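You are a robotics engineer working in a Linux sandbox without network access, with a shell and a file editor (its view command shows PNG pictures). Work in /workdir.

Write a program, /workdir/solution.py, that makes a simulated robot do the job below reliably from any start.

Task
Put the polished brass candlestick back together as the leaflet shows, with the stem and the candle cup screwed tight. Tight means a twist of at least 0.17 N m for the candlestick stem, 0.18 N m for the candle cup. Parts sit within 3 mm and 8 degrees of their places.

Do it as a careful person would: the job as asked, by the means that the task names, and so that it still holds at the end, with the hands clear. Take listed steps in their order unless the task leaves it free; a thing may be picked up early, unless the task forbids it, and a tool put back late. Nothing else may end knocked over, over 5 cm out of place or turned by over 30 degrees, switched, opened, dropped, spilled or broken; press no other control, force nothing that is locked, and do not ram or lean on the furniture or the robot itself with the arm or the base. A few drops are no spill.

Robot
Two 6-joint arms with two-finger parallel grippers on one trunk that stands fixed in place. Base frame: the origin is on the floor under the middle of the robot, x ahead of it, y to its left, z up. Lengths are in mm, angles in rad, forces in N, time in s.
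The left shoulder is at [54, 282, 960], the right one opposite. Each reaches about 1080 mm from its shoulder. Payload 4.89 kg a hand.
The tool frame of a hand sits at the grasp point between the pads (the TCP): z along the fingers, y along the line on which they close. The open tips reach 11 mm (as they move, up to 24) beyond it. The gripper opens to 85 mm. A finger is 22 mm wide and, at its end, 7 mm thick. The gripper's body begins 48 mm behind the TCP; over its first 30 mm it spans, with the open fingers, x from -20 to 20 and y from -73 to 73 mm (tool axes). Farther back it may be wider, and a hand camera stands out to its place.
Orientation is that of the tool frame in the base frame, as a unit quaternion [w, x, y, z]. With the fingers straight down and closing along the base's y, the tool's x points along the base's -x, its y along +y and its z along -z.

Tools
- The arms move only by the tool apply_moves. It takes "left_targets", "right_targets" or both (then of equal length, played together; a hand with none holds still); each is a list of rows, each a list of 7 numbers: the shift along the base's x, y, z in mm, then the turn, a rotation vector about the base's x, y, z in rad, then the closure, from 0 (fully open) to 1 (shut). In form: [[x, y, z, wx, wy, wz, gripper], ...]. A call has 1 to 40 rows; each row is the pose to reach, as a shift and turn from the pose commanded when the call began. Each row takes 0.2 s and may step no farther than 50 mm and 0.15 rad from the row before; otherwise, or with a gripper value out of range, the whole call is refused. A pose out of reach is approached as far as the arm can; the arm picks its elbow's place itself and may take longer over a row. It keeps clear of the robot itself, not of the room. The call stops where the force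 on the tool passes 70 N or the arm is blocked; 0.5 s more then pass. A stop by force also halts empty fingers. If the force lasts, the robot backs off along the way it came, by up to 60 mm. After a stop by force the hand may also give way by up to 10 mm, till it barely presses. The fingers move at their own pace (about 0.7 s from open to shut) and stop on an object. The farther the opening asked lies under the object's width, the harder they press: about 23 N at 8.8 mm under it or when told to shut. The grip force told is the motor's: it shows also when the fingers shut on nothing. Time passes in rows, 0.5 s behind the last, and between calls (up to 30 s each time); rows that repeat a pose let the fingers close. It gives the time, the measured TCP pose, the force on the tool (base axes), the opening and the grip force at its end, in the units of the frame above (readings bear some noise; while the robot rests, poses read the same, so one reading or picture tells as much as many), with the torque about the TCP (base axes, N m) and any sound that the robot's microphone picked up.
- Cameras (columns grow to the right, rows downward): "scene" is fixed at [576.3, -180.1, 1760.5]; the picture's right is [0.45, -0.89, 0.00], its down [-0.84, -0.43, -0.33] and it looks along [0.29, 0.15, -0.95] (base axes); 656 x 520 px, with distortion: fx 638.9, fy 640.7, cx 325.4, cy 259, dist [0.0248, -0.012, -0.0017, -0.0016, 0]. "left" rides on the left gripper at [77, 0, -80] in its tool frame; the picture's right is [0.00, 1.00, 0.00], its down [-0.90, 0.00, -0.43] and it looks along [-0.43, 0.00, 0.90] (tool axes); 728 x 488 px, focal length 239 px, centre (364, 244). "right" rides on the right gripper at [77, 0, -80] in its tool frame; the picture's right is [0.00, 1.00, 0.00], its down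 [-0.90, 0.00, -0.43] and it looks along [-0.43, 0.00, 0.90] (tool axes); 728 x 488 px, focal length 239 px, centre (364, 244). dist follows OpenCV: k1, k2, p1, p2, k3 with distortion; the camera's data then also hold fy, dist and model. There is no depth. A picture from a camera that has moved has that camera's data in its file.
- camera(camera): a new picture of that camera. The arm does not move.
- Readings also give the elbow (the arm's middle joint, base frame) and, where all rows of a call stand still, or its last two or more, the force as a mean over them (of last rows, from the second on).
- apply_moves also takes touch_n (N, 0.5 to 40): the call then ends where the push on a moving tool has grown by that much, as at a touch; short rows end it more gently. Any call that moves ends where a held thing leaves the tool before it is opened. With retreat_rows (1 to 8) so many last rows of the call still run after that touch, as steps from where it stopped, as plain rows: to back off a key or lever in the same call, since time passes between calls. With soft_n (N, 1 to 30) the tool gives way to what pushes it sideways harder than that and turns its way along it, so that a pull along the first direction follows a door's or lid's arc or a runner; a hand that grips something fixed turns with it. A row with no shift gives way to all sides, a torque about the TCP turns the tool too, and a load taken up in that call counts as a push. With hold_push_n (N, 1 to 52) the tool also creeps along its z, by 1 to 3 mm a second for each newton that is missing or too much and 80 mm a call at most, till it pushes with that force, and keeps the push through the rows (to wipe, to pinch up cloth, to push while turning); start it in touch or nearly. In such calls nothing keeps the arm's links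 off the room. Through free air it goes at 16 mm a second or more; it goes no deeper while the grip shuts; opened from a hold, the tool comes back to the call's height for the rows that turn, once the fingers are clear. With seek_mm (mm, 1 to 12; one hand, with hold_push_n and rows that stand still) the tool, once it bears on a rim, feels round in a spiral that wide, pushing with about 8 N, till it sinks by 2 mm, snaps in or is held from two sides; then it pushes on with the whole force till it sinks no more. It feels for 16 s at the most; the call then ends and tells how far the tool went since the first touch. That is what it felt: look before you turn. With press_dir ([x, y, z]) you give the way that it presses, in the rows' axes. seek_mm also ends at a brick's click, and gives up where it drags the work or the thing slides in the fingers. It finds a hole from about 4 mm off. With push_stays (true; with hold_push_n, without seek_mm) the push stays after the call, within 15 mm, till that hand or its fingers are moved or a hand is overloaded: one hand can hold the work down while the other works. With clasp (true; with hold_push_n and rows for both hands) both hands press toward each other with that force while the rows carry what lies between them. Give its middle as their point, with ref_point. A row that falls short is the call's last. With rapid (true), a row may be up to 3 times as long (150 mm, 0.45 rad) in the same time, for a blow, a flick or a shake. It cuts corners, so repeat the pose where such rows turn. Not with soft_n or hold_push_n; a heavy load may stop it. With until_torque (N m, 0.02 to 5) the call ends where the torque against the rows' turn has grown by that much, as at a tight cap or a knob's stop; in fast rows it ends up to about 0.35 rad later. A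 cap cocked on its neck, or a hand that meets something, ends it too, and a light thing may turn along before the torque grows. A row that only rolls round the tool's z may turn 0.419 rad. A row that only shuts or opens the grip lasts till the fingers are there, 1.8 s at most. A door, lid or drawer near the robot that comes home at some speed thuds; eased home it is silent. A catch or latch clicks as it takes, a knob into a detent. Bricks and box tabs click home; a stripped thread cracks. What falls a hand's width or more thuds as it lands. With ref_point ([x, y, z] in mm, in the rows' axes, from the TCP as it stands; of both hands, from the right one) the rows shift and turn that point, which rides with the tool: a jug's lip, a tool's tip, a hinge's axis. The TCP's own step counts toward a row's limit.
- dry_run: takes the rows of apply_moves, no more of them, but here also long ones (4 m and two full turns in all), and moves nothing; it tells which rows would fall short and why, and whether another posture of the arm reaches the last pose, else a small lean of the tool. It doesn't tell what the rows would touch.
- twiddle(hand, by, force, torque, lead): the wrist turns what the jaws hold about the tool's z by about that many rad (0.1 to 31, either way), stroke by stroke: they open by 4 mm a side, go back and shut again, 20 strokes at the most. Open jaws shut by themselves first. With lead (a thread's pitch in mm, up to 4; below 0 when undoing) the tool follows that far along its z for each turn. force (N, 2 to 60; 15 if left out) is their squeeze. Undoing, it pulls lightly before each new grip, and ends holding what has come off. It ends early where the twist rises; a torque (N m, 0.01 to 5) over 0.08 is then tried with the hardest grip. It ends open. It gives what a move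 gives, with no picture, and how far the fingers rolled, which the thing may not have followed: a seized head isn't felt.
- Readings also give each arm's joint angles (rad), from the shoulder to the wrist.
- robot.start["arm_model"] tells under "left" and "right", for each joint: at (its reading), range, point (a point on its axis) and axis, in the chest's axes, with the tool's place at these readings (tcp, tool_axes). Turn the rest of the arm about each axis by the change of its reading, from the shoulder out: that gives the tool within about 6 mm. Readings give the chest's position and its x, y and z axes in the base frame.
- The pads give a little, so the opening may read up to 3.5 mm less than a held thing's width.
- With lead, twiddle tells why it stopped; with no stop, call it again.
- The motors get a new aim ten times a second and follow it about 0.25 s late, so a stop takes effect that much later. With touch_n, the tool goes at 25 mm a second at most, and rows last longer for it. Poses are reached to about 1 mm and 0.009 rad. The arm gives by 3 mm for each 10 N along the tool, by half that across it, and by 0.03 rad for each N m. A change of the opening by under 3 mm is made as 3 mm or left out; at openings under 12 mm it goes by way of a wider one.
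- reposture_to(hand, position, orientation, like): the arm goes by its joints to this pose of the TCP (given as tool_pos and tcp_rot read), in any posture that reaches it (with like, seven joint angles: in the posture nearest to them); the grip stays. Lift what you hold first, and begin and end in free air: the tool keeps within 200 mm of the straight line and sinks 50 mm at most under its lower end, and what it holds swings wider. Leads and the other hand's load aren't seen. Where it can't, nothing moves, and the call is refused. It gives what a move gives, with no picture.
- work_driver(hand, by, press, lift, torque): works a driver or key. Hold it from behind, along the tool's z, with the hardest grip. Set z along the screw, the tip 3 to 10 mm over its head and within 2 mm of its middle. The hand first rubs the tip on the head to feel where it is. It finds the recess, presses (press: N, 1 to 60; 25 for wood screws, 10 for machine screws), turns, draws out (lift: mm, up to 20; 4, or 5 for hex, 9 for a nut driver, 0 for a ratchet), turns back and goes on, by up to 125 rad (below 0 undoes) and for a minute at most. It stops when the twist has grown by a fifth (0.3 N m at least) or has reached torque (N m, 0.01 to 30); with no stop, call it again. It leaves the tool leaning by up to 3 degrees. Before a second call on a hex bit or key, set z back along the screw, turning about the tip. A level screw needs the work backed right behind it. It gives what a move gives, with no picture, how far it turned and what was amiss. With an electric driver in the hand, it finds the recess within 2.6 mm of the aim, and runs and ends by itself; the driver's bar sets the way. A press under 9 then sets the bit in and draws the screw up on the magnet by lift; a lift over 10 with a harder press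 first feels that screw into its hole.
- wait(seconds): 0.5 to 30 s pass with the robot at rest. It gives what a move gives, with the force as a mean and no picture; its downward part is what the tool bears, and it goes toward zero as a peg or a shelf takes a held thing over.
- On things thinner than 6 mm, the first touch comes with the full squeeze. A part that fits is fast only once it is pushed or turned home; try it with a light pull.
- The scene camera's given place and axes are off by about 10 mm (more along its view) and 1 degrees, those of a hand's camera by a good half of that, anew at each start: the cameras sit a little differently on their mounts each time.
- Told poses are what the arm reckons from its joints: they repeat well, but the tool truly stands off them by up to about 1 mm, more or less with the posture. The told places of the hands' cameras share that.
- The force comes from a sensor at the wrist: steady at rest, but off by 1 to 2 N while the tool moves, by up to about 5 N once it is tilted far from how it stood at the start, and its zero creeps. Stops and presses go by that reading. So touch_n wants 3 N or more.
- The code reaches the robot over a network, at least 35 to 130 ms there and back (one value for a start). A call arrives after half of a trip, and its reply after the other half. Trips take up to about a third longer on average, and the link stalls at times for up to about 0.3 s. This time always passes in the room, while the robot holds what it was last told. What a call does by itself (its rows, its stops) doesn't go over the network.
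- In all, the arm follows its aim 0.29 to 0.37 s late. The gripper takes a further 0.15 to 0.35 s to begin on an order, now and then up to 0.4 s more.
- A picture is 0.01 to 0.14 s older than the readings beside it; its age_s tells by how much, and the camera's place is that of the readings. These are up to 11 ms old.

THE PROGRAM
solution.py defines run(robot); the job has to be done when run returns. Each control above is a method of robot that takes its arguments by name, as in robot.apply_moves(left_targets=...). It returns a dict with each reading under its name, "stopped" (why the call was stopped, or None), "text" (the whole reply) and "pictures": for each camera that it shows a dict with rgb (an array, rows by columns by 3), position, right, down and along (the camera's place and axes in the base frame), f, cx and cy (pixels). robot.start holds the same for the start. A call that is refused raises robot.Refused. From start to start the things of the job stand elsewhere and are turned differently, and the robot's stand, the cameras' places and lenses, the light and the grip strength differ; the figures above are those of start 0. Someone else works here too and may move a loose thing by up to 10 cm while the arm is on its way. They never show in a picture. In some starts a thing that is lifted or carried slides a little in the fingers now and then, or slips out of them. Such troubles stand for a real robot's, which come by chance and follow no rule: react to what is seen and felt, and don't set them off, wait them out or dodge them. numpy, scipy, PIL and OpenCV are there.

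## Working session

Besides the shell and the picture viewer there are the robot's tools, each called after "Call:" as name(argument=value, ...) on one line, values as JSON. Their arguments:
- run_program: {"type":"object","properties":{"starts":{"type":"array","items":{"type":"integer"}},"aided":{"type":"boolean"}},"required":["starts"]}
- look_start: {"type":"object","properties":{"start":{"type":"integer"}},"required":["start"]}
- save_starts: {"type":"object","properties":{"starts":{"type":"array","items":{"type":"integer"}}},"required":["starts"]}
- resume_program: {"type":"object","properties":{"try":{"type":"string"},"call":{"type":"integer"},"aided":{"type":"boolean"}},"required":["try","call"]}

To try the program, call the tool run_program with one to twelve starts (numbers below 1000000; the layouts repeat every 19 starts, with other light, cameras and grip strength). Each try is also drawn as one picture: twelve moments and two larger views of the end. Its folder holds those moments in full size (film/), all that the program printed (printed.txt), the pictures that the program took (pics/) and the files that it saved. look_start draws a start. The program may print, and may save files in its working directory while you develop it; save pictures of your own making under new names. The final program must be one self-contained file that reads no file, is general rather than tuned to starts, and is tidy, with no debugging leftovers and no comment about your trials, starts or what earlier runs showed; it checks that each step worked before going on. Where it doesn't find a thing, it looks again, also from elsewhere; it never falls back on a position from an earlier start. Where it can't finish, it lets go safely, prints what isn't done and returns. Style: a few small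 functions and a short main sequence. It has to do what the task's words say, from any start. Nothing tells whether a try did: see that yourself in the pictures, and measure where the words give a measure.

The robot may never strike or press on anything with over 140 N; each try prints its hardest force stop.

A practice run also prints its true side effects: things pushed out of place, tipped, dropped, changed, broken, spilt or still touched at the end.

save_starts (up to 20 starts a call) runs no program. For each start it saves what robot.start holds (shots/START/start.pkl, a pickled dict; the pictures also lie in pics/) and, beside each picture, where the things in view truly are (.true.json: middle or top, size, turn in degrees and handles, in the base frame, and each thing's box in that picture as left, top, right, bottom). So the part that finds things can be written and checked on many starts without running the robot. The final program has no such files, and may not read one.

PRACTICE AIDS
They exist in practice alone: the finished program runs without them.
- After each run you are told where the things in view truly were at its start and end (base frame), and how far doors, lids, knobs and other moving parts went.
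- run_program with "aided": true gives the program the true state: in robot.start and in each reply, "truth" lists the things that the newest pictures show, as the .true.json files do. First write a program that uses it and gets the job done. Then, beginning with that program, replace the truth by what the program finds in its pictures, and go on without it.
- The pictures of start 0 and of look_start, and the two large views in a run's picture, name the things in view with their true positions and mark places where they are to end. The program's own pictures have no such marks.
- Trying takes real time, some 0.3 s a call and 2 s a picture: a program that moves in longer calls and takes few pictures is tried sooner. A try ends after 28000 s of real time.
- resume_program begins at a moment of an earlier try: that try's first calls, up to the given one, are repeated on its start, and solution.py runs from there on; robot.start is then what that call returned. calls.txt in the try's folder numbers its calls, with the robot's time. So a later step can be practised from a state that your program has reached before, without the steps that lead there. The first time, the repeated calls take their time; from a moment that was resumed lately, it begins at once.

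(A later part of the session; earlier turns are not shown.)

View /tmp/m1.png

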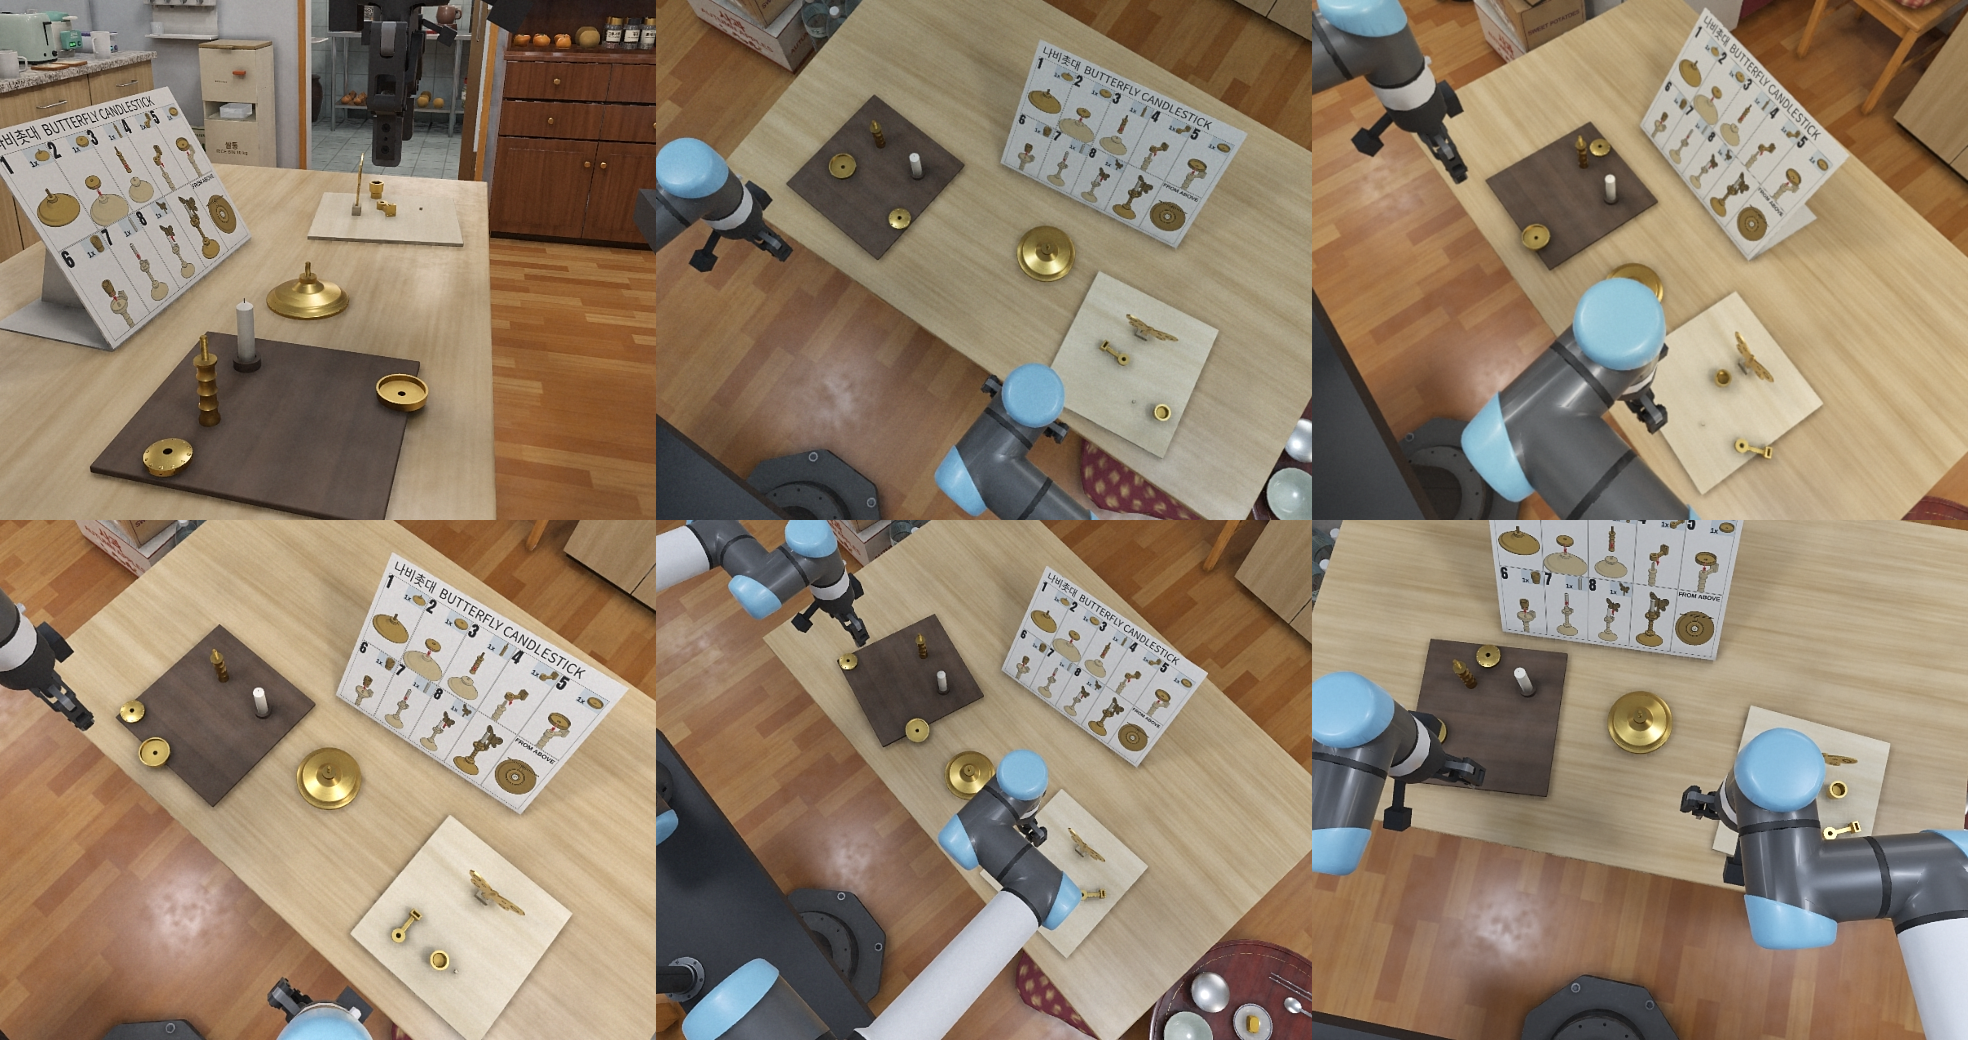

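View /tmp/m2.png

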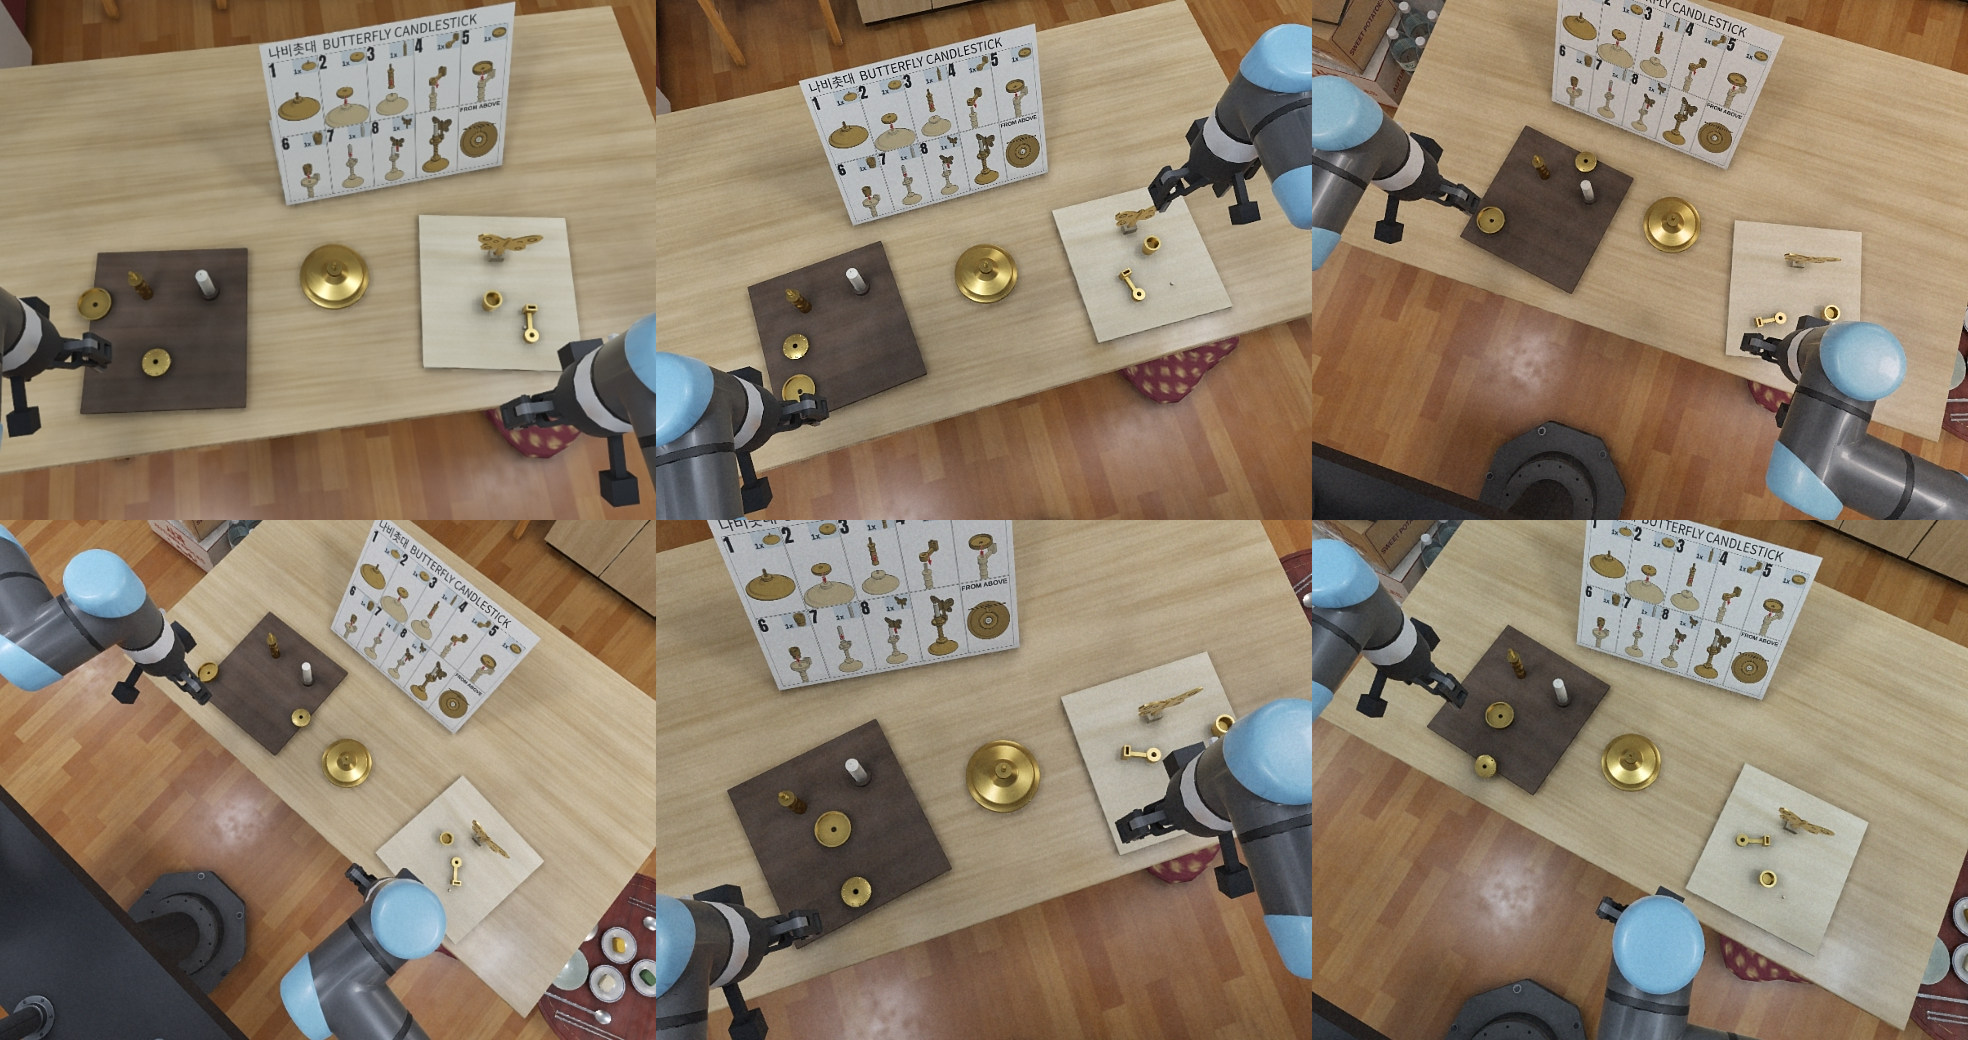

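```bash
cd /workdir; cat > tab.py <<'E'
import json,pickle,numpy as np
T={}
for i in range(19):
    d={}
    for c in ['left','right','scene']:
        for t in json.load(open(f'shots/{i}/pics/000_{c}.true.json'))['things']: d[t['name']]=t
    T[i]=d
names=sorted({n for d in T.values() for n in d})
for n in names:
    print(n)
    for i in T:
        t=T[i].get(n)
        if t: print('  ',i,{k:v for k,v in t.items() if k not in('name','box')})
for i in T:
    s=pickle.load(open(f'shots/{i}/start.pkl','rb'))
    p=s['pictures']
    print(i,s['left_tool_pos'],s['right_tool_pos'],s['left_tcp_rot'],s['chest position'],p['scene']['position'],p['scene']['f'],p['left']['f'],p['right']['f'],p['left']['rgb'].shape,p['scene']['rgb'].shape, 'dist' in p['left'])
E
python3 tab.py
```

```text
altar candle
   0 {'centre': [945.0, 135.0, 790.0], 'size': [20.0, 20.0, 85.0], 'yaw': -87.0, 'tilt': 0, 'foot_top_z': [748.0, 833.0]}
   1 {'centre': [784.0, 240.0, 790.0], 'size': [20.0, 20.0, 85.0], 'yaw': -94.0, 'tilt': 0, 'foot_top_z': [748.0, 833.0]}
   2 {'centre': [876.0, 280.0, 790.0], 'size': [20.0, 20.0, 85.0], 'yaw': -81.0, 'tilt': 0, 'foot_top_z': [748.0, 833.0]}
   3 {'centre': [874.0, 298.0, 790.0], 'size': [20.0, 20.0, 85.0], 'yaw': -98.0, 'tilt': 0, 'foot_top_z': [748.0, 833.0]}
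   4 {'centre': [901.0, 105.0, 790.0], 'size': [20.0, 20.0, 85.0], 'yaw': -85.0, 'tilt': 0, 'foot_top_z': [748.0, 833.0]}
   5 {'centre': [777.0, 161.0, 790.0], 'size': [20.0, 20.0, 85.0], 'yaw': -97.0, 'tilt': 0, 'foot_top_z': [748.0, 833.0]}
   6 {'centre': [743.0, 165.0, 790.0], 'size': [20.0, 20.0, 85.0], 'yaw': -92.0, 'tilt': 0, 'foot_top_z': [748.0, 833.0]}
   7 {'centre': [869.0, 137.0, 790.0], 'size': [20.0, 20.0, 85.0], 'yaw': -96.0, 'tilt': 0, 'foot_top_z': [748.0, 833.0]}
   8 {'centre': [771.0, 179.0, 790.0], 'size': [20.0, 20.0, 85.0], 'yaw': -91.0, 'tilt': 0, 'foot_top_z': [748.0, 833.0]}
   9 {'centre': [865.0, 292.0, 790.0], 'size': [20.0, 20.0, 85.0], 'yaw': -91.0, 'tilt': 0, 'foot_top_z': [748.0, 833.0]}
   10 {'centre': [765.0, 184.0, 790.0], 'size': [20.0, 20.0, 85.0], 'yaw': -102.0, 'tilt': 0, 'foot_top_z': [748.0, 833.0]}
   11 {'centre': [797.0, 251.0, 790.0], 'size': [20.0, 20.0, 85.0], 'yaw': -85.0, 'tilt': 0, 'foot_top_z': [748.0, 833.0]}
   12 {'centre': [808.0, 155.0, 790.0], 'size': [20.0, 20.0, 85.0], 'yaw': -95.0, 'tilt': 0, 'foot_top_z': [748.0, 833.0]}
   13 {'centre': [778.0, 206.0, 790.0], 'size': [20.0, 20.0, 85.0], 'yaw': -84.0, 'tilt': 0, 'foot_top_z': [748.0, 833.0]}
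   14 {'centre': [808.0, 81.0, 790.0], 'size': [20.0, 20.0, 85.0], 'yaw': -99.0, 'tilt': 0, 'foot_top_z': [748.0, 833.0]}
   15 {'centre': [868.0, 96.0, 790.0], 'size': [20.0, 20.0, 85.0], 'yaw': -88.0, 'tilt': 0, 'foot_top_z': [748.0, 833.0]}
   16 {'centre': [833.0, 38.0, 790.0], 'size': [20.0, 20.0, 85.0], 'yaw': -80.0, 'tilt': 0, 'foot_top_z': [748.0, 833.0]}
   17 {'centre': [870.0, 225.0, 790.0], 'size': [20.0, 20.0, 85.0], 'yaw': -95.0, 'tilt': 0, 'foot_top_z': [748.0, 833.0]}
   18 {'centre': [858.0, 215.0, 790.0], 'size': [20.0, 20.0, 85.0], 'yaw': -99.0, 'tilt': 0, 'foot_top_z': [748.0, 833.0]}
butterfly screen
   0 {'centre': [898.0, -349.0, 804.0], 'size': [106.0, 4.0, 113.0], 'yaw': -88.0, 'tilt': 4, 'foot_top_z': [748.0, 861.0]}
   1 {'centre': [758.0, -291.0, 804.0], 'size': [106.0, 4.0, 113.0], 'yaw': -89.0, 'tilt': 4, 'foot_top_z': [748.0, 861.0]}
   2 {'centre': [826.0, -295.0, 804.0], 'size': [106.0, 4.0, 113.0], 'yaw': -87.0, 'tilt': 4, 'foot_top_z': [748.0, 861.0]}
   3 {'centre': [850.0, -249.0, 804.0], 'size': [106.0, 4.0, 113.0], 'yaw': -79.0, 'tilt': 4, 'foot_top_z': [748.0, 861.0]}
   4 {'centre': [853.0, -445.0, 804.0], 'size': [106.0, 4.0, 113.0], 'yaw': -94.0, 'tilt': 4, 'foot_top_z': [748.0, 861.0]}
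   5 {'centre': [728.0, -407.0, 804.0], 'size': [106.0, 4.0, 113.0], 'yaw': -85.0, 'tilt': 4, 'foot_top_z': [748.0, 861.0]}
   6 {'centre': [708.0, -415.0, 804.0], 'size': [106.0, 4.0, 113.0], 'yaw': -84.0, 'tilt': 4, 'foot_top_z': [748.0, 861.0]}
   7 {'centre': [832.0, -448.0, 804.0], 'size': [106.0, 4.0, 113.0], 'yaw': -84.0, 'tilt': 4, 'foot_top_z': [748.0, 861.0]}
   8 {'centre': [753.0, -280.0, 804.0], 'size': [106.0, 4.0, 113.0], 'yaw': -94.0, 'tilt': 4, 'foot_top_z': [748.0, 861.0]}
   9 {'centre': [857.0, -245.0, 804.0], 'size': [106.0, 4.0, 113.0], 'yaw': -90.0, 'tilt': 4, 'foot_top_z': [748.0, 861.0]}
   10 {'centre': [743.0, -344.0, 804.0], 'size': [106.0, 4.0, 113.0], 'yaw': -85.0, 'tilt': 4, 'foot_top_z': [748.0, 861.0]}
   11 {'centre': [748.0, -298.0, 804.0], 'size': [106.0, 4.0, 113.0], 'yaw': -95.0, 'tilt': 4, 'foot_top_z': [748.0, 861.0]}
   12 {'centre': [804.0, -357.0, 804.0], 'size': [106.0, 4.0, 113.0], 'yaw': -99.0, 'tilt': 4, 'foot_top_z': [748.0, 861.0]}
   13 {'centre': [751.0, -335.0, 804.0], 'size': [106.0, 4.0, 113.0], 'yaw': -90.0, 'tilt': 4, 'foot_top_z': [748.0, 861.0]}
   14 {'centre': [805.0, -380.0, 804.0], 'size': [106.0, 4.0, 113.0], 'yaw': -77.0, 'tilt': 4, 'foot_top_z': [748.0, 861.0]}
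   15 {'centre': [834.0, -472.0, 804.0], 'size': [106.0, 4.0, 113.0], 'yaw': -98.0, 'tilt': 4, 'foot_top_z': [748.0, 861.0]}
   16 {'centre': [780.0, -458.0, 804.0], 'size': [106.0, 4.0, 113.0], 'yaw': -90.0, 'tilt': 4, 'foot_top_z': [748.0, 861.0]}
   17 {'centre': [841.0, -310.0, 804.0], 'size': [106.0, 4.0, 113.0], 'yaw': -90.0, 'tilt': 4, 'foot_top_z': [748.0, 861.0]}
   18 {'centre': [840.0, -352.0, 804.0], 'size': [106.0, 4.0, 113.0], 'yaw': -86.0, 'tilt': 4, 'foot_top_z': [748.0, 861.0]}
candle cup
   0 {'centre': [815.0, -477.0, 765.0], 'size': [31.0, 31.0, 34.0], 'yaw': 30.0, 'tilt': 0, 'foot_top_z': [748.0, 782.0]}
   1 {'centre': [620.0, -406.0, 765.0], 'size': [31.0, 31.0, 34.0], 'yaw': 119.0, 'tilt': 0, 'foot_top_z': [748.0, 782.0]}
   2 {'centre': [770.0, -293.0, 765.0], 'size': [31.0, 31.0, 34.0], 'yaw': 125.0, 'tilt': 0, 'foot_top_z': [748.0, 782.0]}
   3 {'centre': [731.0, -374.0, 765.0], 'size': [31.0, 31.0, 34.0], 'yaw': 166.0, 'tilt': 0, 'foot_top_z': [748.0, 782.0]}
   4 {'centre': [863.0, -538.0, 765.0], 'size': [31.0, 31.0, 34.0], 'yaw': 25.0, 'tilt': 0, 'foot_top_z': [748.0, 782.0]}
   5 {'centre': [634.0, -470.0, 765.0], 'size': [31.0, 31.0, 34.0], 'yaw': -174.0, 'tilt': 0, 'foot_top_z': [748.0, 782.0]}
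   6 {'centre': [689.0, -529.0, 765.0], 'size': [31.0, 31.0, 34.0], 'yaw': 29.0, 'tilt': 0, 'foot_top_z': [748.0, 782.0]}
   7 {'centre': [719.0, -554.0, 765.0], 'size': [31.0, 31.0, 34.0], 'yaw': 166.0, 'tilt': 0, 'foot_top_z': [748.0, 782.0]}
   8 {'centre': [701.0, -271.0, 765.0], 'size': [31.0, 31.0, 34.0], 'yaw': -108.0, 'tilt': 0, 'foot_top_z': [748.0, 782.0]}
   9 {'centre': [722.0, -249.0, 765.0], 'size': [31.0, 31.0, 34.0], 'yaw': 142.0, 'tilt': 0, 'foot_top_z': [748.0, 782.0]}
   10 {'centre': [654.0, -328.0, 765.0], 'size': [31.0, 31.0, 34.0], 'yaw': -105.0, 'tilt': 0, 'foot_top_z': [748.0, 782.0]}
   11 {'centre': [706.0, -345.0, 765.0], 'size': [31.0, 31.0, 34.0], 'yaw': 17.0, 'tilt': 0, 'foot_top_z': [748.0, 782.0]}
   12 {'centre': [721.0, -326.0, 765.0], 'size': [31.0, 31.0, 34.0], 'yaw': -150.0, 'tilt': 0, 'foot_top_z': [748.0, 782.0]}
   13 {'centre': [703.0, -357.0, 765.0], 'size': [31.0, 31.0, 34.0], 'yaw': -84.0, 'tilt': 0, 'foot_top_z': [748.0, 782.0]}
   14 {'centre': [726.0, -465.0, 765.0], 'size': [31.0, 31.0, 34.0], 'yaw': 90.0, 'tilt': 0, 'foot_top_z': [748.0, 782.0]}
   15 {'centre': [784.0, -412.0, 765.0], 'size': [31.0, 31.0, 34.0], 'yaw': -36.0, 'tilt': 0, 'foot_top_z': [748.0, 782.0]}
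   16 {'centre': [728.0, -555.0, 765.0], 'size': [31.0, 31.0, 34.0], 'yaw': -179.0, 'tilt': 0, 'foot_top_z': [748.0, 782.0]}
   17 {'centre': [727.0, -304.0, 765.0], 'size': [31.0, 31.0, 34.0], 'yaw': -108.0, 'tilt': 0, 'foot_top_z': [748.0, 782.0]}
   18 {'centre': [803.0, -434.0, 765.0], 'size': [31.0, 31.0, 34.0], 'yaw': -175.0, 'tilt': 0, 'foot_top_z': [748.0, 782.0]}
candlestick foot
   0 {'centre': [803.0, -89.0, 771.0], 'size': [124.0, 124.0, 62.0], 'yaw': 121.0, 'tilt': 0, 'foot_top_z': [740.0, 802.0]}
   1 {'centre': [747.0, -4.0, 771.0], 'size': [124.0, 124.0, 62.0], 'yaw': 63.0, 'tilt': 0, 'foot_top_z': [740.0, 802.0]}
   2 {'centre': [857.0, 38.0, 771.0], 'size': [124.0, 124.0, 62.0], 'yaw': 124.0, 'tilt': 0, 'foot_top_z': [740.0, 802.0]}
   3 {'centre': [839.0, 88.0, 771.0], 'size': [124.0, 124.0, 62.0], 'yaw': 141.0, 'tilt': 0, 'foot_top_z': [740.0, 802.0]}
   4 {'centre': [809.0, -100.0, 771.0], 'size': [124.0, 124.0, 62.0], 'yaw': -55.0, 'tilt': 0, 'foot_top_z': [740.0, 802.0]}
   5 {'centre': [730.0, -111.0, 771.0], 'size': [124.0, 124.0, 62.0], 'yaw': -14.0, 'tilt': 0, 'foot_top_z': [740.0, 802.0]}
   6 {'centre': [717.0, -35.0, 771.0], 'size': [124.0, 124.0, 62.0], 'yaw': 28.0, 'tilt': 0, 'foot_top_z': [740.0, 802.0]}
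   7 {'centre': [874.0, -193.0, 771.0], 'size': [124.0, 124.0, 62.0], 'yaw': 117.0, 'tilt': 0, 'foot_top_z': [740.0, 802.0]}
   8 {'centre': [680.0, -22.0, 771.0], 'size': [124.0, 124.0, 62.0], 'yaw': 157.0, 'tilt': 0, 'foot_top_z': [740.0, 802.0]}
   9 {'centre': [848.0, 105.0, 771.0], 'size': [124.0, 124.0, 62.0], 'yaw': 14.0, 'tilt': 0, 'foot_top_z': [740.0, 802.0]}
   10 {'centre': [670.0, -32.0, 771.0], 'size': [124.0, 124.0, 62.0], 'yaw': 161.0, 'tilt': 0, 'foot_top_z': [740.0, 802.0]}
   11 {'centre': [775.0, 29.0, 771.0], 'size': [124.0, 124.0, 62.0], 'yaw': -154.0, 'tilt': 0, 'foot_top_z': [740.0, 802.0]}
   12 {'centre': [811.0, -67.0, 771.0], 'size': [124.0, 124.0, 62.0], 'yaw': 146.0, 'tilt': 0, 'foot_top_z': [740.0, 802.0]}
   13 {'centre': [744.0, -35.0, 771.0], 'size': [124.0, 124.0, 62.0], 'yaw': 120.0, 'tilt': 0, 'foot_top_z': [740.0, 802.0]}
   14 {'centre': [808.0, -106.0, 771.0], 'size': [124.0, 124.0, 62.0], 'yaw': 173.0, 'tilt': 0, 'foot_top_z': [740.0, 802.0]}
   15 {'centre': [772.0, -119.0, 771.0], 'size': [124.0, 124.0, 62.0], 'yaw': -84.0, 'tilt': 0, 'foot_top_z': [740.0, 802.0]}
   16 {'centre': [765.0, -186.0, 771.0], 'size': [124.0, 124.0, 62.0], 'yaw': -6.0, 'tilt': 0, 'foot_top_z': [740.0, 802.0]}
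   17 {'centre': [818.0, 35.0, 771.0], 'size': [124.0, 124.0, 62.0], 'yaw': 34.0, 'tilt': 0, 'foot_top_z': [740.0, 802.0]}
   18 {'centre': [816.0, -75.0, 771.0], 'size': [124.0, 124.0, 62.0], 'yaw': 82.0, 'tilt': 0, 'foot_top_z': [740.0, 802.0]}
candlestick stem
   0 {'centre': [940.0, 245.0, 799.0], 'size': [24.0, 24.0, 102.0], 'yaw': -87.0, 'tilt': 0, 'foot_top_z': [748.0, 850.0]}
   1 {'centre': [791.0, 350.0, 799.0], 'size': [24.0, 24.0, 102.0], 'yaw': -94.0, 'tilt': 0, 'foot_top_z': [748.0, 850.0]}
   2 {'centre': [859.0, 389.0, 799.0], 'size': [24.0, 24.0, 102.0], 'yaw': -81.0, 'tilt': 0, 'foot_top_z': [748.0, 850.0]}
   3 {'centre': [890.0, 406.0, 799.0], 'size': [24.0, 24.0, 102.0], 'yaw': -98.0, 'tilt': 0, 'foot_top_z': [748.0, 850.0]}
   4 {'centre': [891.0, 214.0, 799.0], 'size': [24.0, 24.0, 102.0], 'yaw': -85.0, 'tilt': 0, 'foot_top_z': [748.0, 850.0]}
   5 {'centre': [790.0, 270.0, 799.0], 'size': [24.0, 24.0, 102.0], 'yaw': -97.0, 'tilt': 0, 'foot_top_z': [748.0, 850.0]}
   6 {'centre': [746.0, 275.0, 799.0], 'size': [24.0, 24.0, 102.0], 'yaw': -92.0, 'tilt': 0, 'foot_top_z': [748.0, 850.0]}
   7 {'centre': [880.0, 247.0, 799.0], 'size': [24.0, 24.0, 102.0], 'yaw': -96.0, 'tilt': 0, 'foot_top_z': [748.0, 850.0]}
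   8 {'centre': [773.0, 289.0, 799.0], 'size': [24.0, 24.0, 102.0], 'yaw': -91.0, 'tilt': 0, 'foot_top_z': [748.0, 850.0]}
   9 {'centre': [866.0, 402.0, 799.0], 'size': [24.0, 24.0, 102.0], 'yaw': -91.0, 'tilt': 0, 'foot_top_z': [748.0, 850.0]}
   10 {'centre': [787.0, 292.0, 799.0], 'size': [24.0, 24.0, 102.0], 'yaw': -102.0, 'tilt': 0, 'foot_top_z': [748.0, 850.0]}
   11 {'centre': [788.0, 361.0, 799.0], 'size': [24.0, 24.0, 102.0], 'yaw': -85.0, 'tilt': 0, 'foot_top_z': [748.0, 850.0]}
   12 {'centre': [818.0, 264.0, 799.0], 'size': [24.0, 24.0, 102.0], 'yaw': -95.0, 'tilt': 0, 'foot_top_z': [748.0, 850.0]}
   13 {'centre': [767.0, 315.0, 799.0], 'size': [24.0, 24.0, 102.0], 'yaw': -84.0, 'tilt': 0, 'foot_top_z': [748.0, 850.0]}
   14 {'centre': [825.0, 190.0, 799.0], 'size': [24.0, 24.0, 102.0], 'yaw': -99.0, 'tilt': 0, 'foot_top_z': [748.0, 850.0]}
   15 {'centre': [865.0, 206.0, 799.0], 'size': [24.0, 24.0, 102.0], 'yaw': -88.0, 'tilt': 0, 'foot_top_z': [748.0, 850.0]}
   16 {'centre': [815.0, 146.0, 799.0], 'size': [24.0, 24.0, 102.0], 'yaw': -80.0, 'tilt': 0, 'foot_top_z': [748.0, 850.0]}
   17 {'centre': [879.0, 334.0, 799.0], 'size': [24.0, 24.0, 102.0], 'yaw': -95.0, 'tilt': 0, 'foot_top_z': [748.0, 850.0]}
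   18 {'centre': [875.0, 324.0, 799.0], 'size': [24.0, 24.0, 102.0], 'yaw': -99.0, 'tilt': 0, 'foot_top_z': [748.0, 850.0]}
drip pan
   0 {'centre': [731.0, 163.0, 751.0], 'size': [58.0, 57.0, 11.0], 'yaw': 161.0, 'tilt': 13, 'foot_top_z': [737.0, 765.0]}
   1 {'centre': [597.0, 382.0, 753.0], 'size': [58.0, 57.0, 11.0], 'yaw': 171.0, 'tilt': 0, 'foot_top_z': [748.0, 759.0]}
   2 {'centre': [762.0, 412.0, 753.0], 'size': [58.0, 57.0, 11.0], 'yaw': 56.0, 'tilt': 0, 'foot_top_z': [748.0, 759.0]}
   3 {'centre': [655.0, 262.0, 751.0], 'size': [58.0, 57.0, 11.0], 'yaw': -30.0, 'tilt': 13, 'foot_top_z': [737.0, 766.0]}
   4 {'centre': [723.0, 147.0, 753.0], 'size': [58.0, 57.0, 11.0], 'yaw': 163.0, 'tilt': 0, 'foot_top_z': [748.0, 759.0]}
   5 {'centre': [717.0, 268.0, 753.0], 'size': [58.0, 57.0, 11.0], 'yaw': -114.0, 'tilt': 0, 'foot_top_z': [748.0, 759.0]}
   6 {'centre': [552.0, 186.0, 753.0], 'size': [58.0, 57.0, 11.0], 'yaw': -24.0, 'tilt': 0, 'foot_top_z': [748.0, 759.0]}
   7 {'centre': [788.0, 280.0, 753.0], 'size': [58.0, 57.0, 11.0], 'yaw': 134.0, 'tilt': 0, 'foot_top_z': [748.0, 759.0]}
   8 {'centre': [585.0, 195.0, 753.0], 'size': [58.0, 57.0, 11.0], 'yaw': 91.0, 'tilt': 0, 'foot_top_z': [748.0, 759.0]}
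   9 {'centre': [664.0, 384.0, 753.0], 'size': [58.0, 57.0, 11.0], 'yaw': -136.0, 'tilt': 0, 'foot_top_z': [748.0, 759.0]}
   10 {'centre': [644.0, 138.0, 752.0], 'size': [58.0, 57.0, 11.0], 'yaw': 85.0, 'tilt': 16, 'foot_top_z': [738.0, 767.0]}
   11 {'centre': [676.0, 407.0, 753.0], 'size': [58.0, 57.0, 11.0], 'yaw': -25.0, 'tilt': 0, 'foot_top_z': [748.0, 759.0]}
   12 {'centre': [808.0, 353.0, 753.0], 'size': [58.0, 57.0, 11.0], 'yaw': 47.0, 'tilt': 0, 'foot_top_z': [748.0, 759.0]}
   13 {'centre': [613.0, 348.0, 753.0], 'size': [58.0, 57.0, 11.0], 'yaw': 105.0, 'tilt': 0, 'foot_top_z': [748.0, 759.0]}
   14 {'centre': [692.0, 261.0, 753.0], 'size': [58.0, 57.0, 11.0], 'yaw': -26.0, 'tilt': 0, 'foot_top_z': [748.0, 759.0]}
   15 {'centre': [713.0, 300.0, 753.0], 'size': [58.0, 57.0, 11.0], 'yaw': 96.0, 'tilt': 17, 'foot_top_z': [739.0, 767.0]}
   16 {'centre': [762.0, 103.0, 753.0], 'size': [58.0, 57.0, 11.0], 'yaw': -4.0, 'tilt': 0, 'foot_top_z': [748.0, 759.0]}
   17 {'centre': [775.0, 321.0, 753.0], 'size': [58.0, 57.0, 11.0], 'yaw': -61.0, 'tilt': 0, 'foot_top_z': [748.0, 759.0]}
   18 {'centre': [768.0, 386.0, 753.0], 'size': [58.0, 57.0, 11.0], 'yaw': 168.0, 'tilt': 0, 'foot_top_z': [748.0, 759.0]}
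first candlestick board
   0 {'centre': [882.0, 202.0, 750.0], 'size': [270.0, 285.0, 20.0], 'yaw': -87.0, 'tilt': 0, 'foot_top_z': [740.0, 760.0]}
   1 {'centre': [728.0, 314.0, 750.0], 'size': [270.0, 285.0, 20.0], 'yaw': -94.0, 'tilt': 0, 'foot_top_z': [740.0, 760.0]}
   2 {'centre': [806.0, 340.0, 750.0], 'size': [270.0, 285.0, 20.0], 'yaw': -81.0, 'tilt': 0, 'foot_top_z': [740.0, 760.0]}
   3 {'centre': [825.0, 376.0, 750.0], 'size': [270.0, 285.0, 20.0], 'yaw': -98.0, 'tilt': 0, 'foot_top_z': [740.0, 760.0]}
   4 {'centre': [835.0, 169.0, 750.0], 'size': [270.0, 285.0, 20.0], 'yaw': -85.0, 'tilt': 0, 'foot_top_z': [740.0, 760.0]}
   5 {'centre': [725.0, 237.0, 750.0], 'size': [270.0, 285.0, 20.0], 'yaw': -97.0, 'tilt': 0, 'foot_top_z': [740.0, 760.0]}
   6 {'centre': [685.0, 237.0, 750.0], 'size': [270.0, 285.0, 20.0], 'yaw': -92.0, 'tilt': 0, 'foot_top_z': [740.0, 760.0]}
   7 {'centre': [816.0, 213.0, 750.0], 'size': [270.0, 285.0, 20.0], 'yaw': -96.0, 'tilt': 0, 'foot_top_z': [740.0, 760.0]}
   8 {'centre': [713.0, 250.0, 750.0], 'size': [270.0, 285.0, 20.0], 'yaw': -91.0, 'tilt': 0, 'foot_top_z': [740.0, 760.0]}
   9 {'centre': [805.0, 362.0, 750.0], 'size': [270.0, 285.0, 20.0], 'yaw': -91.0, 'tilt': 0, 'foot_top_z': [740.0, 760.0]}
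   10 {'centre': [721.0, 265.0, 750.0], 'size': [270.0, 285.0, 20.0], 'yaw': -102.0, 'tilt': 0, 'foot_top_z': [740.0, 760.0]}
   11 {'centre': [732.0, 316.0, 750.0], 'size': [270.0, 285.0, 20.0], 'yaw': -85.0, 'tilt': 0, 'foot_top_z': [740.0, 760.0]}
   12 {'centre': [755.0, 230.0, 750.0], 'size': [270.0, 285.0, 20.0], 'yaw': -95.0, 'tilt': 0, 'foot_top_z': [740.0, 760.0]}
   13 {'centre': [711.0, 269.0, 750.0], 'size': [270.0, 285.0, 20.0], 'yaw': -84.0, 'tilt': 0, 'foot_top_z': [740.0, 760.0]}
   14 {'centre': [760.0, 159.0, 750.0], 'size': [270.0, 285.0, 20.0], 'yaw': -99.0, 'tilt': 0, 'foot_top_z': [740.0, 760.0]}
   15 {'centre': [806.0, 164.0, 750.0], 'size': [270.0, 285.0, 20.0], 'yaw': -88.0, 'tilt': 0, 'foot_top_z': [740.0, 760.0]}
   16 {'centre': [762.0, 97.0, 750.0], 'size': [270.0, 285.0, 20.0], 'yaw': -80.0, 'tilt': 0, 'foot_top_z': [740.0, 760.0]}
   17 {'centre': [816.0, 299.0, 750.0], 'size': [270.0, 285.0, 20.0], 'yaw': -95.0, 'tilt': 0, 'foot_top_z': [740.0, 760.0]}
   18 {'centre': [810.0, 294.0, 750.0], 'size': [270.0, 285.0, 20.0], 'yaw': -99.0, 'tilt': 0, 'foot_top_z': [740.0, 760.0]}
lotus collar
   0 {'centre': [847.0, 82.0, 754.0], 'size': [46.0, 44.0, 12.0], 'yaw': -129.0, 'tilt': 0, 'foot_top_z': [748.0, 760.0]}
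   1 {'centre': [719.0, 224.0, 754.0], 'size': [46.0, 44.0, 12.0], 'yaw': -44.0, 'tilt': 0, 'foot_top_z': [748.0, 760.0]}
   2 {'centre': [775.0, 309.0, 754.0], 'size': [46.0, 44.0, 12.0], 'yaw': -21.0, 'tilt': 0, 'foot_top_z': [748.0, 760.0]}
   3 {'centre': [784.0, 504.0, 754.0], 'size': [46.0, 44.0, 12.0], 'yaw': -140.0, 'tilt': 0, 'foot_top_z': [748.0, 760.0]}
   4 {'centre': [948.0, 46.0, 754.0], 'size': [46.0, 44.0, 12.0], 'yaw': 11.0, 'tilt': 0, 'foot_top_z': [748.0, 760.0]}
   5 {'centre': [848.0, 320.0, 754.0], 'size': [46.0, 44.0, 12.0], 'yaw': 27.0, 'tilt': 0, 'foot_top_z': [748.0, 760.0]}
   6 {'centre': [761.0, 343.0, 754.0], 'size': [46.0, 44.0, 12.0], 'yaw': 98.0, 'tilt': 0, 'foot_top_z': [748.0, 760.0]}
   7 {'centre': [760.0, 106.0, 754.0], 'size': [46.0, 44.0, 12.0], 'yaw': 132.0, 'tilt': 0, 'foot_top_z': [748.0, 760.0]}
   8 {'centre': [829.0, 301.0, 754.0], 'size': [46.0, 44.0, 12.0], 'yaw': 28.0, 'tilt': 0, 'foot_top_z': [748.0, 760.0]}
   9 {'centre': [694.0, 477.0, 754.0], 'size': [46.0, 44.0, 12.0], 'yaw': 16.0, 'tilt': 0, 'foot_top_z': [748.0, 760.0]}
   10 {'centre': [629.0, 398.0, 754.0], 'size': [46.0, 44.0, 12.0], 'yaw': 91.0, 'tilt': 0, 'foot_top_z': [748.0, 760.0]}
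   11 {'centre': [846.0, 339.0, 754.0], 'size': [46.0, 44.0, 12.0], 'yaw': -166.0, 'tilt': 0, 'foot_top_z': [748.0, 760.0]}
   12 {'centre': [692.0, 250.0, 754.0], 'size': [46.0, 44.0, 12.0], 'yaw': 151.0, 'tilt': 0, 'foot_top_z': [748.0, 760.0]}
   13 {'centre': [695.0, 342.0, 754.0], 'size': [46.0, 44.0, 12.0], 'yaw': -122.0, 'tilt': 0, 'foot_top_z': [748.0, 760.0]}
   14 {'centre': [879.0, 114.0, 754.0], 'size': [46.0, 44.0, 12.0], 'yaw': -115.0, 'tilt': 0, 'foot_top_z': [748.0, 760.0]}
   15 {'centre': [782.0, 41.0, 754.0], 'size': [46.0, 44.0, 12.0], 'yaw': 23.0, 'tilt': 0, 'foot_top_z': [748.0, 760.0]}
   16 {'centre': [655.0, 94.0, 754.0], 'size': [46.0, 44.0, 12.0], 'yaw': -29.0, 'tilt': 0, 'foot_top_z': [748.0, 760.0]}
   17 {'centre': [669.0, 289.0, 753.0], 'size': [46.0, 44.0, 12.0], 'yaw': -141.0, 'tilt': 22, 'foot_top_z': [736.0, 771.0]}
   18 {'centre': [717.0, 188.0, 754.0], 'size': [46.0, 44.0, 12.0], 'yaw': 32.0, 'tilt': 0, 'foot_top_z': [748.0, 760.0]}
screen bracket
   0 {'centre': [835.0, -313.0, 760.0], 'size': [23.0, 63.0, 24.0], 'yaw': 86.0, 'tilt': 0, 'foot_top_z': [748.0, 772.0]}
   1 {'centre': [710.0, -306.0, 760.0], 'size': [23.0, 63.0, 24.0], 'yaw': -23.0, 'tilt': 0, 'foot_top_z': [748.0, 772.0]}
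   2 {'centre': [777.0, -364.0, 760.0], 'size': [23.0, 63.0, 24.0], 'yaw': -58.0, 'tilt': 0, 'foot_top_z': [748.0, 772.0]}
   3 {'centre': [820.0, -341.0, 760.0], 'size': [23.0, 63.0, 24.0], 'yaw': 110.0, 'tilt': 0, 'foot_top_z': [748.0, 772.0]}
   4 {'centre': [763.0, -400.0, 760.0], 'size': [23.0, 63.0, 24.0], 'yaw': 177.0, 'tilt': 0, 'foot_top_z': [748.0, 772.0]}
   5 {'centre': [642.0, -408.0, 760.0], 'size': [23.0, 63.0, 24.0], 'yaw': 73.0, 'tilt': 0, 'foot_top_z': [748.0, 772.0]}
   6 {'centre': [656.0, -441.0, 760.0], 'size': [23.0, 63.0, 24.0], 'yaw': 30.0, 'tilt': 0, 'foot_top_z': [748.0, 772.0]}
   7 {'centre': [770.0, -422.0, 760.0], 'size': [23.0, 63.0, 24.0], 'yaw': -2.0, 'tilt': 0, 'foot_top_z': [748.0, 772.0]}
   8 {'centre': [666.0, -397.0, 760.0], 'size': [23.0, 63.0, 24.0], 'yaw': -142.0, 'tilt': 0, 'foot_top_z': [748.0, 772.0]}
   9 {'centre': [730.0, -175.0, 760.0], 'size': [23.0, 63.0, 24.0], 'yaw': -90.0, 'tilt': 0, 'foot_top_z': [748.0, 772.0]}
   10 {'centre': [693.0, -430.0, 760.0], 'size': [23.0, 63.0, 24.0], 'yaw': -128.0, 'tilt': 0, 'foot_top_z': [748.0, 772.0]}
   11 {'centre': [637.0, -364.0, 760.0], 'size': [23.0, 63.0, 24.0], 'yaw': -155.0, 'tilt': 0, 'foot_top_z': [748.0, 772.0]}
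   12 {'centre': [675.0, -386.0, 760.0], 'size': [23.0, 63.0, 24.0], 'yaw': -100.0, 'tilt': 0, 'foot_top_z': [748.0, 772.0]}
   13 {'centre': [638.0, -297.0, 760.0], 'size': [23.0, 63.0, 24.0], 'yaw': -77.0, 'tilt': 0, 'foot_top_z': [748.0, 772.0]}
   14 {'centre': [677.0, -358.0, 760.0], 'size': [23.0, 63.0, 24.0], 'yaw': 29.0, 'tilt': 0, 'foot_top_z': [748.0, 772.0]}
   15 {'centre': [745.0, -477.0, 760.0], 'size': [23.0, 63.0, 24.0], 'yaw': 126.0, 'tilt': 0, 'foot_top_z': [748.0, 772.0]}
   16 {'centre': [726.0, -413.0, 760.0], 'size': [23.0, 63.0, 24.0], 'yaw': -23.0, 'tilt': 0, 'foot_top_z': [748.0, 772.0]}
   17 {'centre': [784.0, -251.0, 760.0], 'size': [23.0, 63.0, 24.0], 'yaw': -155.0, 'tilt': 0, 'foot_top_z': [748.0, 772.0]}
   18 {'centre': [732.0, -277.0, 760.0], 'size': [23.0, 63.0, 24.0], 'yaw': 155.0, 'tilt': 0, 'foot_top_z': [748.0, 772.0]}
second candlestick board
   0 {'centre': [842.0, -351.0, 753.0], 'size': [270.0, 285.0, 26.0], 'yaw': -88.0, 'tilt': 0, 'foot_top_z': [740.0, 766.0]}
   1 {'centre': [701.0, -292.0, 753.0], 'size': [270.0, 285.0, 26.0], 'yaw': -89.0, 'tilt': 0, 'foot_top_z': [740.0, 766.0]}
   2 {'centre': [769.0, -298.0, 753.0], 'size': [270.0, 285.0, 26.0], 'yaw': -87.0, 'tilt': 0, 'foot_top_z': [740.0, 766.0]}
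   3 {'centre': [795.0, -260.0, 753.0], 'size': [270.0, 285.0, 26.0], 'yaw': -79.0, 'tilt': 0, 'foot_top_z': [740.0, 766.0]}
   4 {'centre': [796.0, -441.0, 753.0], 'size': [270.0, 285.0, 26.0], 'yaw': -94.0, 'tilt': 0, 'foot_top_z': [740.0, 766.0]}
   5 {'centre': [672.0, -411.0, 753.0], 'size': [270.0, 285.0, 26.0], 'yaw': -85.0, 'tilt': 0, 'foot_top_z': [740.0, 766.0]}
   6 {'centre': [652.0, -422.0, 753.0], 'size': [270.0, 285.0, 26.0], 'yaw': -84.0, 'tilt': 0, 'foot_top_z': [740.0, 766.0]}
   7 {'centre': [776.0, -454.0, 753.0], 'size': [270.0, 285.0, 26.0], 'yaw': -84.0, 'tilt': 0, 'foot_top_z': [740.0, 766.0]}
   8 {'centre': [697.0, -276.0, 753.0], 'size': [270.0, 285.0, 26.0], 'yaw': -94.0, 'tilt': 0, 'foot_top_z': [740.0, 766.0]}
   9 {'centre': [800.0, -245.0, 753.0], 'size': [270.0, 285.0, 26.0], 'yaw': -90.0, 'tilt': 0, 'foot_top_z': [740.0, 766.0]}
   10 {'centre': [687.0, -350.0, 753.0], 'size': [270.0, 285.0, 26.0], 'yaw': -85.0, 'tilt': 0, 'foot_top_z': [740.0, 766.0]}
   11 {'centre': [692.0, -292.0, 753.0], 'size': [270.0, 285.0, 26.0], 'yaw': -95.0, 'tilt': 0, 'foot_top_z': [740.0, 766.0]}
   12 {'centre': [748.0, -348.0, 753.0], 'size': [270.0, 285.0, 26.0], 'yaw': -99.0, 'tilt': 0, 'foot_top_z': [740.0, 766.0]}
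   13 {'centre': [694.0, -335.0, 753.0], 'size': [270.0, 285.0, 26.0], 'yaw': -90.0, 'tilt': 0, 'foot_top_z': [740.0, 766.0]}
   14 {'centre': [750.0, -393.0, 753.0], 'size': [270.0, 285.0, 26.0], 'yaw': -77.0, 'tilt': 0, 'foot_top_z': [740.0, 766.0]}
   15 {'centre': [777.0, -465.0, 753.0], 'size': [270.0, 285.0, 26.0], 'yaw': -98.0, 'tilt': 0, 'foot_top_z': [740.0, 766.0]}
   16 {'centre': [723.0, -458.0, 753.0], 'size': [270.0, 285.0, 26.0], 'yaw': -90.0, 'tilt': 0, 'foot_top_z': [740.0, 766.0]}
   17 {'centre': [785.0, -310.0, 753.0], 'size': [270.0, 285.0, 26.0], 'yaw': -90.0, 'tilt': 0, 'foot_top_z': [740.0, 766.0]}
   18 {'centre': [784.0, -357.0, 753.0], 'size': [270.0, 285.0, 26.0], 'yaw': -86.0, 'tilt': 0, 'foot_top_z': [740.0, 766.0]}
0 [639.4, 260.1, 1048.2] [543.0, -274.6, 987.5] [0.0, 0.0, 1.0, 0.0] [-0.1, -0.1, 959.9] [ 576.3 -180.1 1760.5] 638.9 238.7 238.7 (488, 728, 3) (520, 656, 3) False
1 [615.0, 370.9, 1027.0] [644.3, -155.2, 1007.7] [0.0, 0.0, 1.0, 0.0] [-0.1, 0.1, 959.9] [ 448.4  225.7 1752.6] 578.5 238.7 238.7 (488, 728, 3) (520, 656, 3) False
2 [670.7, 344.0, 1004.3] [526.0, -193.4, 1061.1] [0.0, 0.0, 1.0, 0.0] [0.1, 0.1, 959.9] [ 571.1  -83.4 1781.6] 535.6 238.7 238.7 (488, 728, 3) (520, 656, 3) False
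3 [534.8, 339.4, 1044.5] [539.7, -151.4, 1082.9] [0.0, 0.0, 1.0, 0.0] [0.0, -0.1, 960.1] [ 532.4  210.8 1817.2] 609.3 238.7 238.7 (488, 728, 3) (520, 656, 3) False
4 [682.7, 309.6, 1024.7] [620.5, -286.1, 1073.2] [0.0, 0.0, 1.0, 0.001] [-0.0, 0.1, 960.1] [ 420.5  290.4 1646.6] 583.9 238.7 238.7 (488, 728, 3) (520, 656, 3) False
5 [541.5, 144.1, 1047.6] [596.4, -315.3, 1031.3] [0.0, 0.0, 1.0, 0.0] [0.2, 0.0, 960.2] [ 457.5   11.1 1827.8] 565.2 238.7 238.7 (488, 728, 3) (520, 656, 3) False
6 [566.3, 264.4, 1057.7] [633.6, -284.4, 999.6] [0.001, 0.0, 1.0, -0.002] [0.1, -0.1, 960.1] [ 504.7  802.5 1179.9] 638.9 238.7 238.7 (488, 728, 3) (520, 656, 3) False
7 [531.3, 177.5, 1064.0] [546.7, -332.1, 1011.0] [0.0, 0.0, 1.0, 0.0] [-0.1, 0.0, 960.1] [ 439.7 -331.2 2131.6] 690.4 238.7 238.7 (488, 728, 3) (520, 656, 3) False
8 [505.3, 241.8, 1056.0] [518.6, -212.7, 1047.4] [0.001, 0.0, 1.0, -0.001] [-0.1, 0.1, 960.1] [ 456.3 -319.3 1744.7] 517.0 238.7 238.7 (488, 728, 3) (520, 656, 3) False
9 [609.4, 392.3, 1040.0] [537.3, -160.8, 1051.8] [0.001, 0.0, 1.0, 0.0] [-0.0, 0.1, 959.9] [ 597.6 -113.7 1757.4] 565.6 238.7 238.7 (488, 728, 3) (520, 656, 3) False
10 [631.5, 312.1, 1024.1] [627.7, -224.6, 1011.4] [0.0, 0.001, 1.0, 0.0] [0.1, -0.0, 959.9] [ 403.6 -404.5 2140. ] 606.0 238.7 238.7 (488, 728, 3) (520, 656, 3) False
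11 [566.0, 279.3, 986.8] [577.8, -138.4, 1019.9] [0.0, 0.0, 1.0, 0.0] [0.0, -0.1, 960.0] [ 430.9  -43.3 1817.5] 590.1 238.7 238.7 (488, 728, 3) (520, 656, 3) False
12 [635.3, 306.9, 1005.5] [490.3, -271.6, 1083.3] [0.0, 0.0, 1.0, 0.0] [0.2, -0.0, 959.9] [ 419.1   -7.7 1805.9] 630.2 238.7 238.7 (488, 728, 3) (520, 656, 3) False
13 [514.8, 304.7, 1014.6] [674.7, -329.5, 1032.8] [0.0, 0.0, 1.0, 0.0] [0.2, -0.0, 960.1] [ 389.4   61.5 1739. ] 545.1 238.7 238.7 (488, 728, 3) (520, 656, 3) False
14 [654.5, 240.2, 1034.4] [592.7, -337.1, 999.9] [0.0, 0.001, 1.0, 0.0] [0.0, 0.0, 959.9] [ 531.3 -127.6 1769.5] 498.6 238.7 238.7 (488, 728, 3) (520, 656, 3) False
15 [629.4, 151.4, 1059.6] [581.0, -356.6, 1042.4] [0.0, -0.001, 1.0, -0.001] [-0.1, 0.2, 959.9] [ 571.9 -266.2 1787.8] 437.9 238.7 238.7 (488, 728, 3) (520, 656, 3) False
16 [600.9, 158.3, 1033.0] [590.0, -320.4, 1050.1] [0.0, 0.0, 1.0, 0.0] [0.1, 0.0, 960.1] [ 537.5  -72.8 1752.4] 627.3 238.7 238.7 (488, 728, 3) (520, 656, 3) False
17 [710.7, 338.0, 983.3] [543.1, -138.6, 1010.6] [0.0, 0.0, 1.0, 0.0] [0.0, -0.0, 960.0] [ 546.5 -104.8 1716.8] 498.1 238.7 238.7 (488, 728, 3) (520, 656, 3) False
18 [622.9, 306.0, 1060.5] [558.3, -230.5, 1081.3] [0.0, 0.0, 1.0, 0.0] [0.1, -0.1, 960.0] [ 665.7 -716.  1492.1] 477.4 238.7 238.7 (488, 728, 3) (520, 656, 3) False
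```

Call:
look_start(start=6)

```text
time_s: 0.0
left_tool_pos: [566.3, 264.4, 1057.7]
left_tcp_rot: [0.001, 0.0, 1.0, -0.002]
left_wrist_force: [0.0, 0.0, 0.0]
left_moment: [0.0, 0.0, 0.0]
left_grip_width: 85.3
left_finger_force: 0.1
left_joint angles: [0.042, 0.07, 0.0, 1.719, 1.789, 1.567, 0.042]
left_elbow: [89.1, 412.0, 1384.0]
right_tool_pos: [633.6, -284.4, 999.6]
right_tcp_rot: [0.0, 0.0, 1.0, 0.0]
right_wrist_force: [0.0, 0.0, 0.0]
right_moment: [0.0, 0.0, 0.0]
right_grip_width: 85.3
right_finger_force: 0.1
right_joint angles: [0.003, 0.248, 0.0, 1.662, 1.909, 1.571, 0.003]
right_elbow: [164.0, -413.0, 1371.9]
chest position: [0.1, -0.1, 960.1]
chest axes: [[1.0, 0.0, 0.0], [0.0, 1.0, 0.0], [0.0, 0.0, 1.0]]
pictures: runs/002_start6/pics/000_scene.png, runs/002_start6/pics/000_right.png, runs/002_start6/pics/000_left.png
```

```bash
cd /workdir; ls -R runs; python3 -c "
from PIL import Image
im=Image.open('runs/002_start6/pics/000_scene.png').resize((1968,1560),Image.LANCZOS); im.save('/tmp/a.png')"
```

```text
runs:
002_start6

runs/002_start6:
pics

runs/002_start6/pics:
000_left.json
000_left.png
000_right.json
000_right.png
000_scene.json
000_scene.png
```

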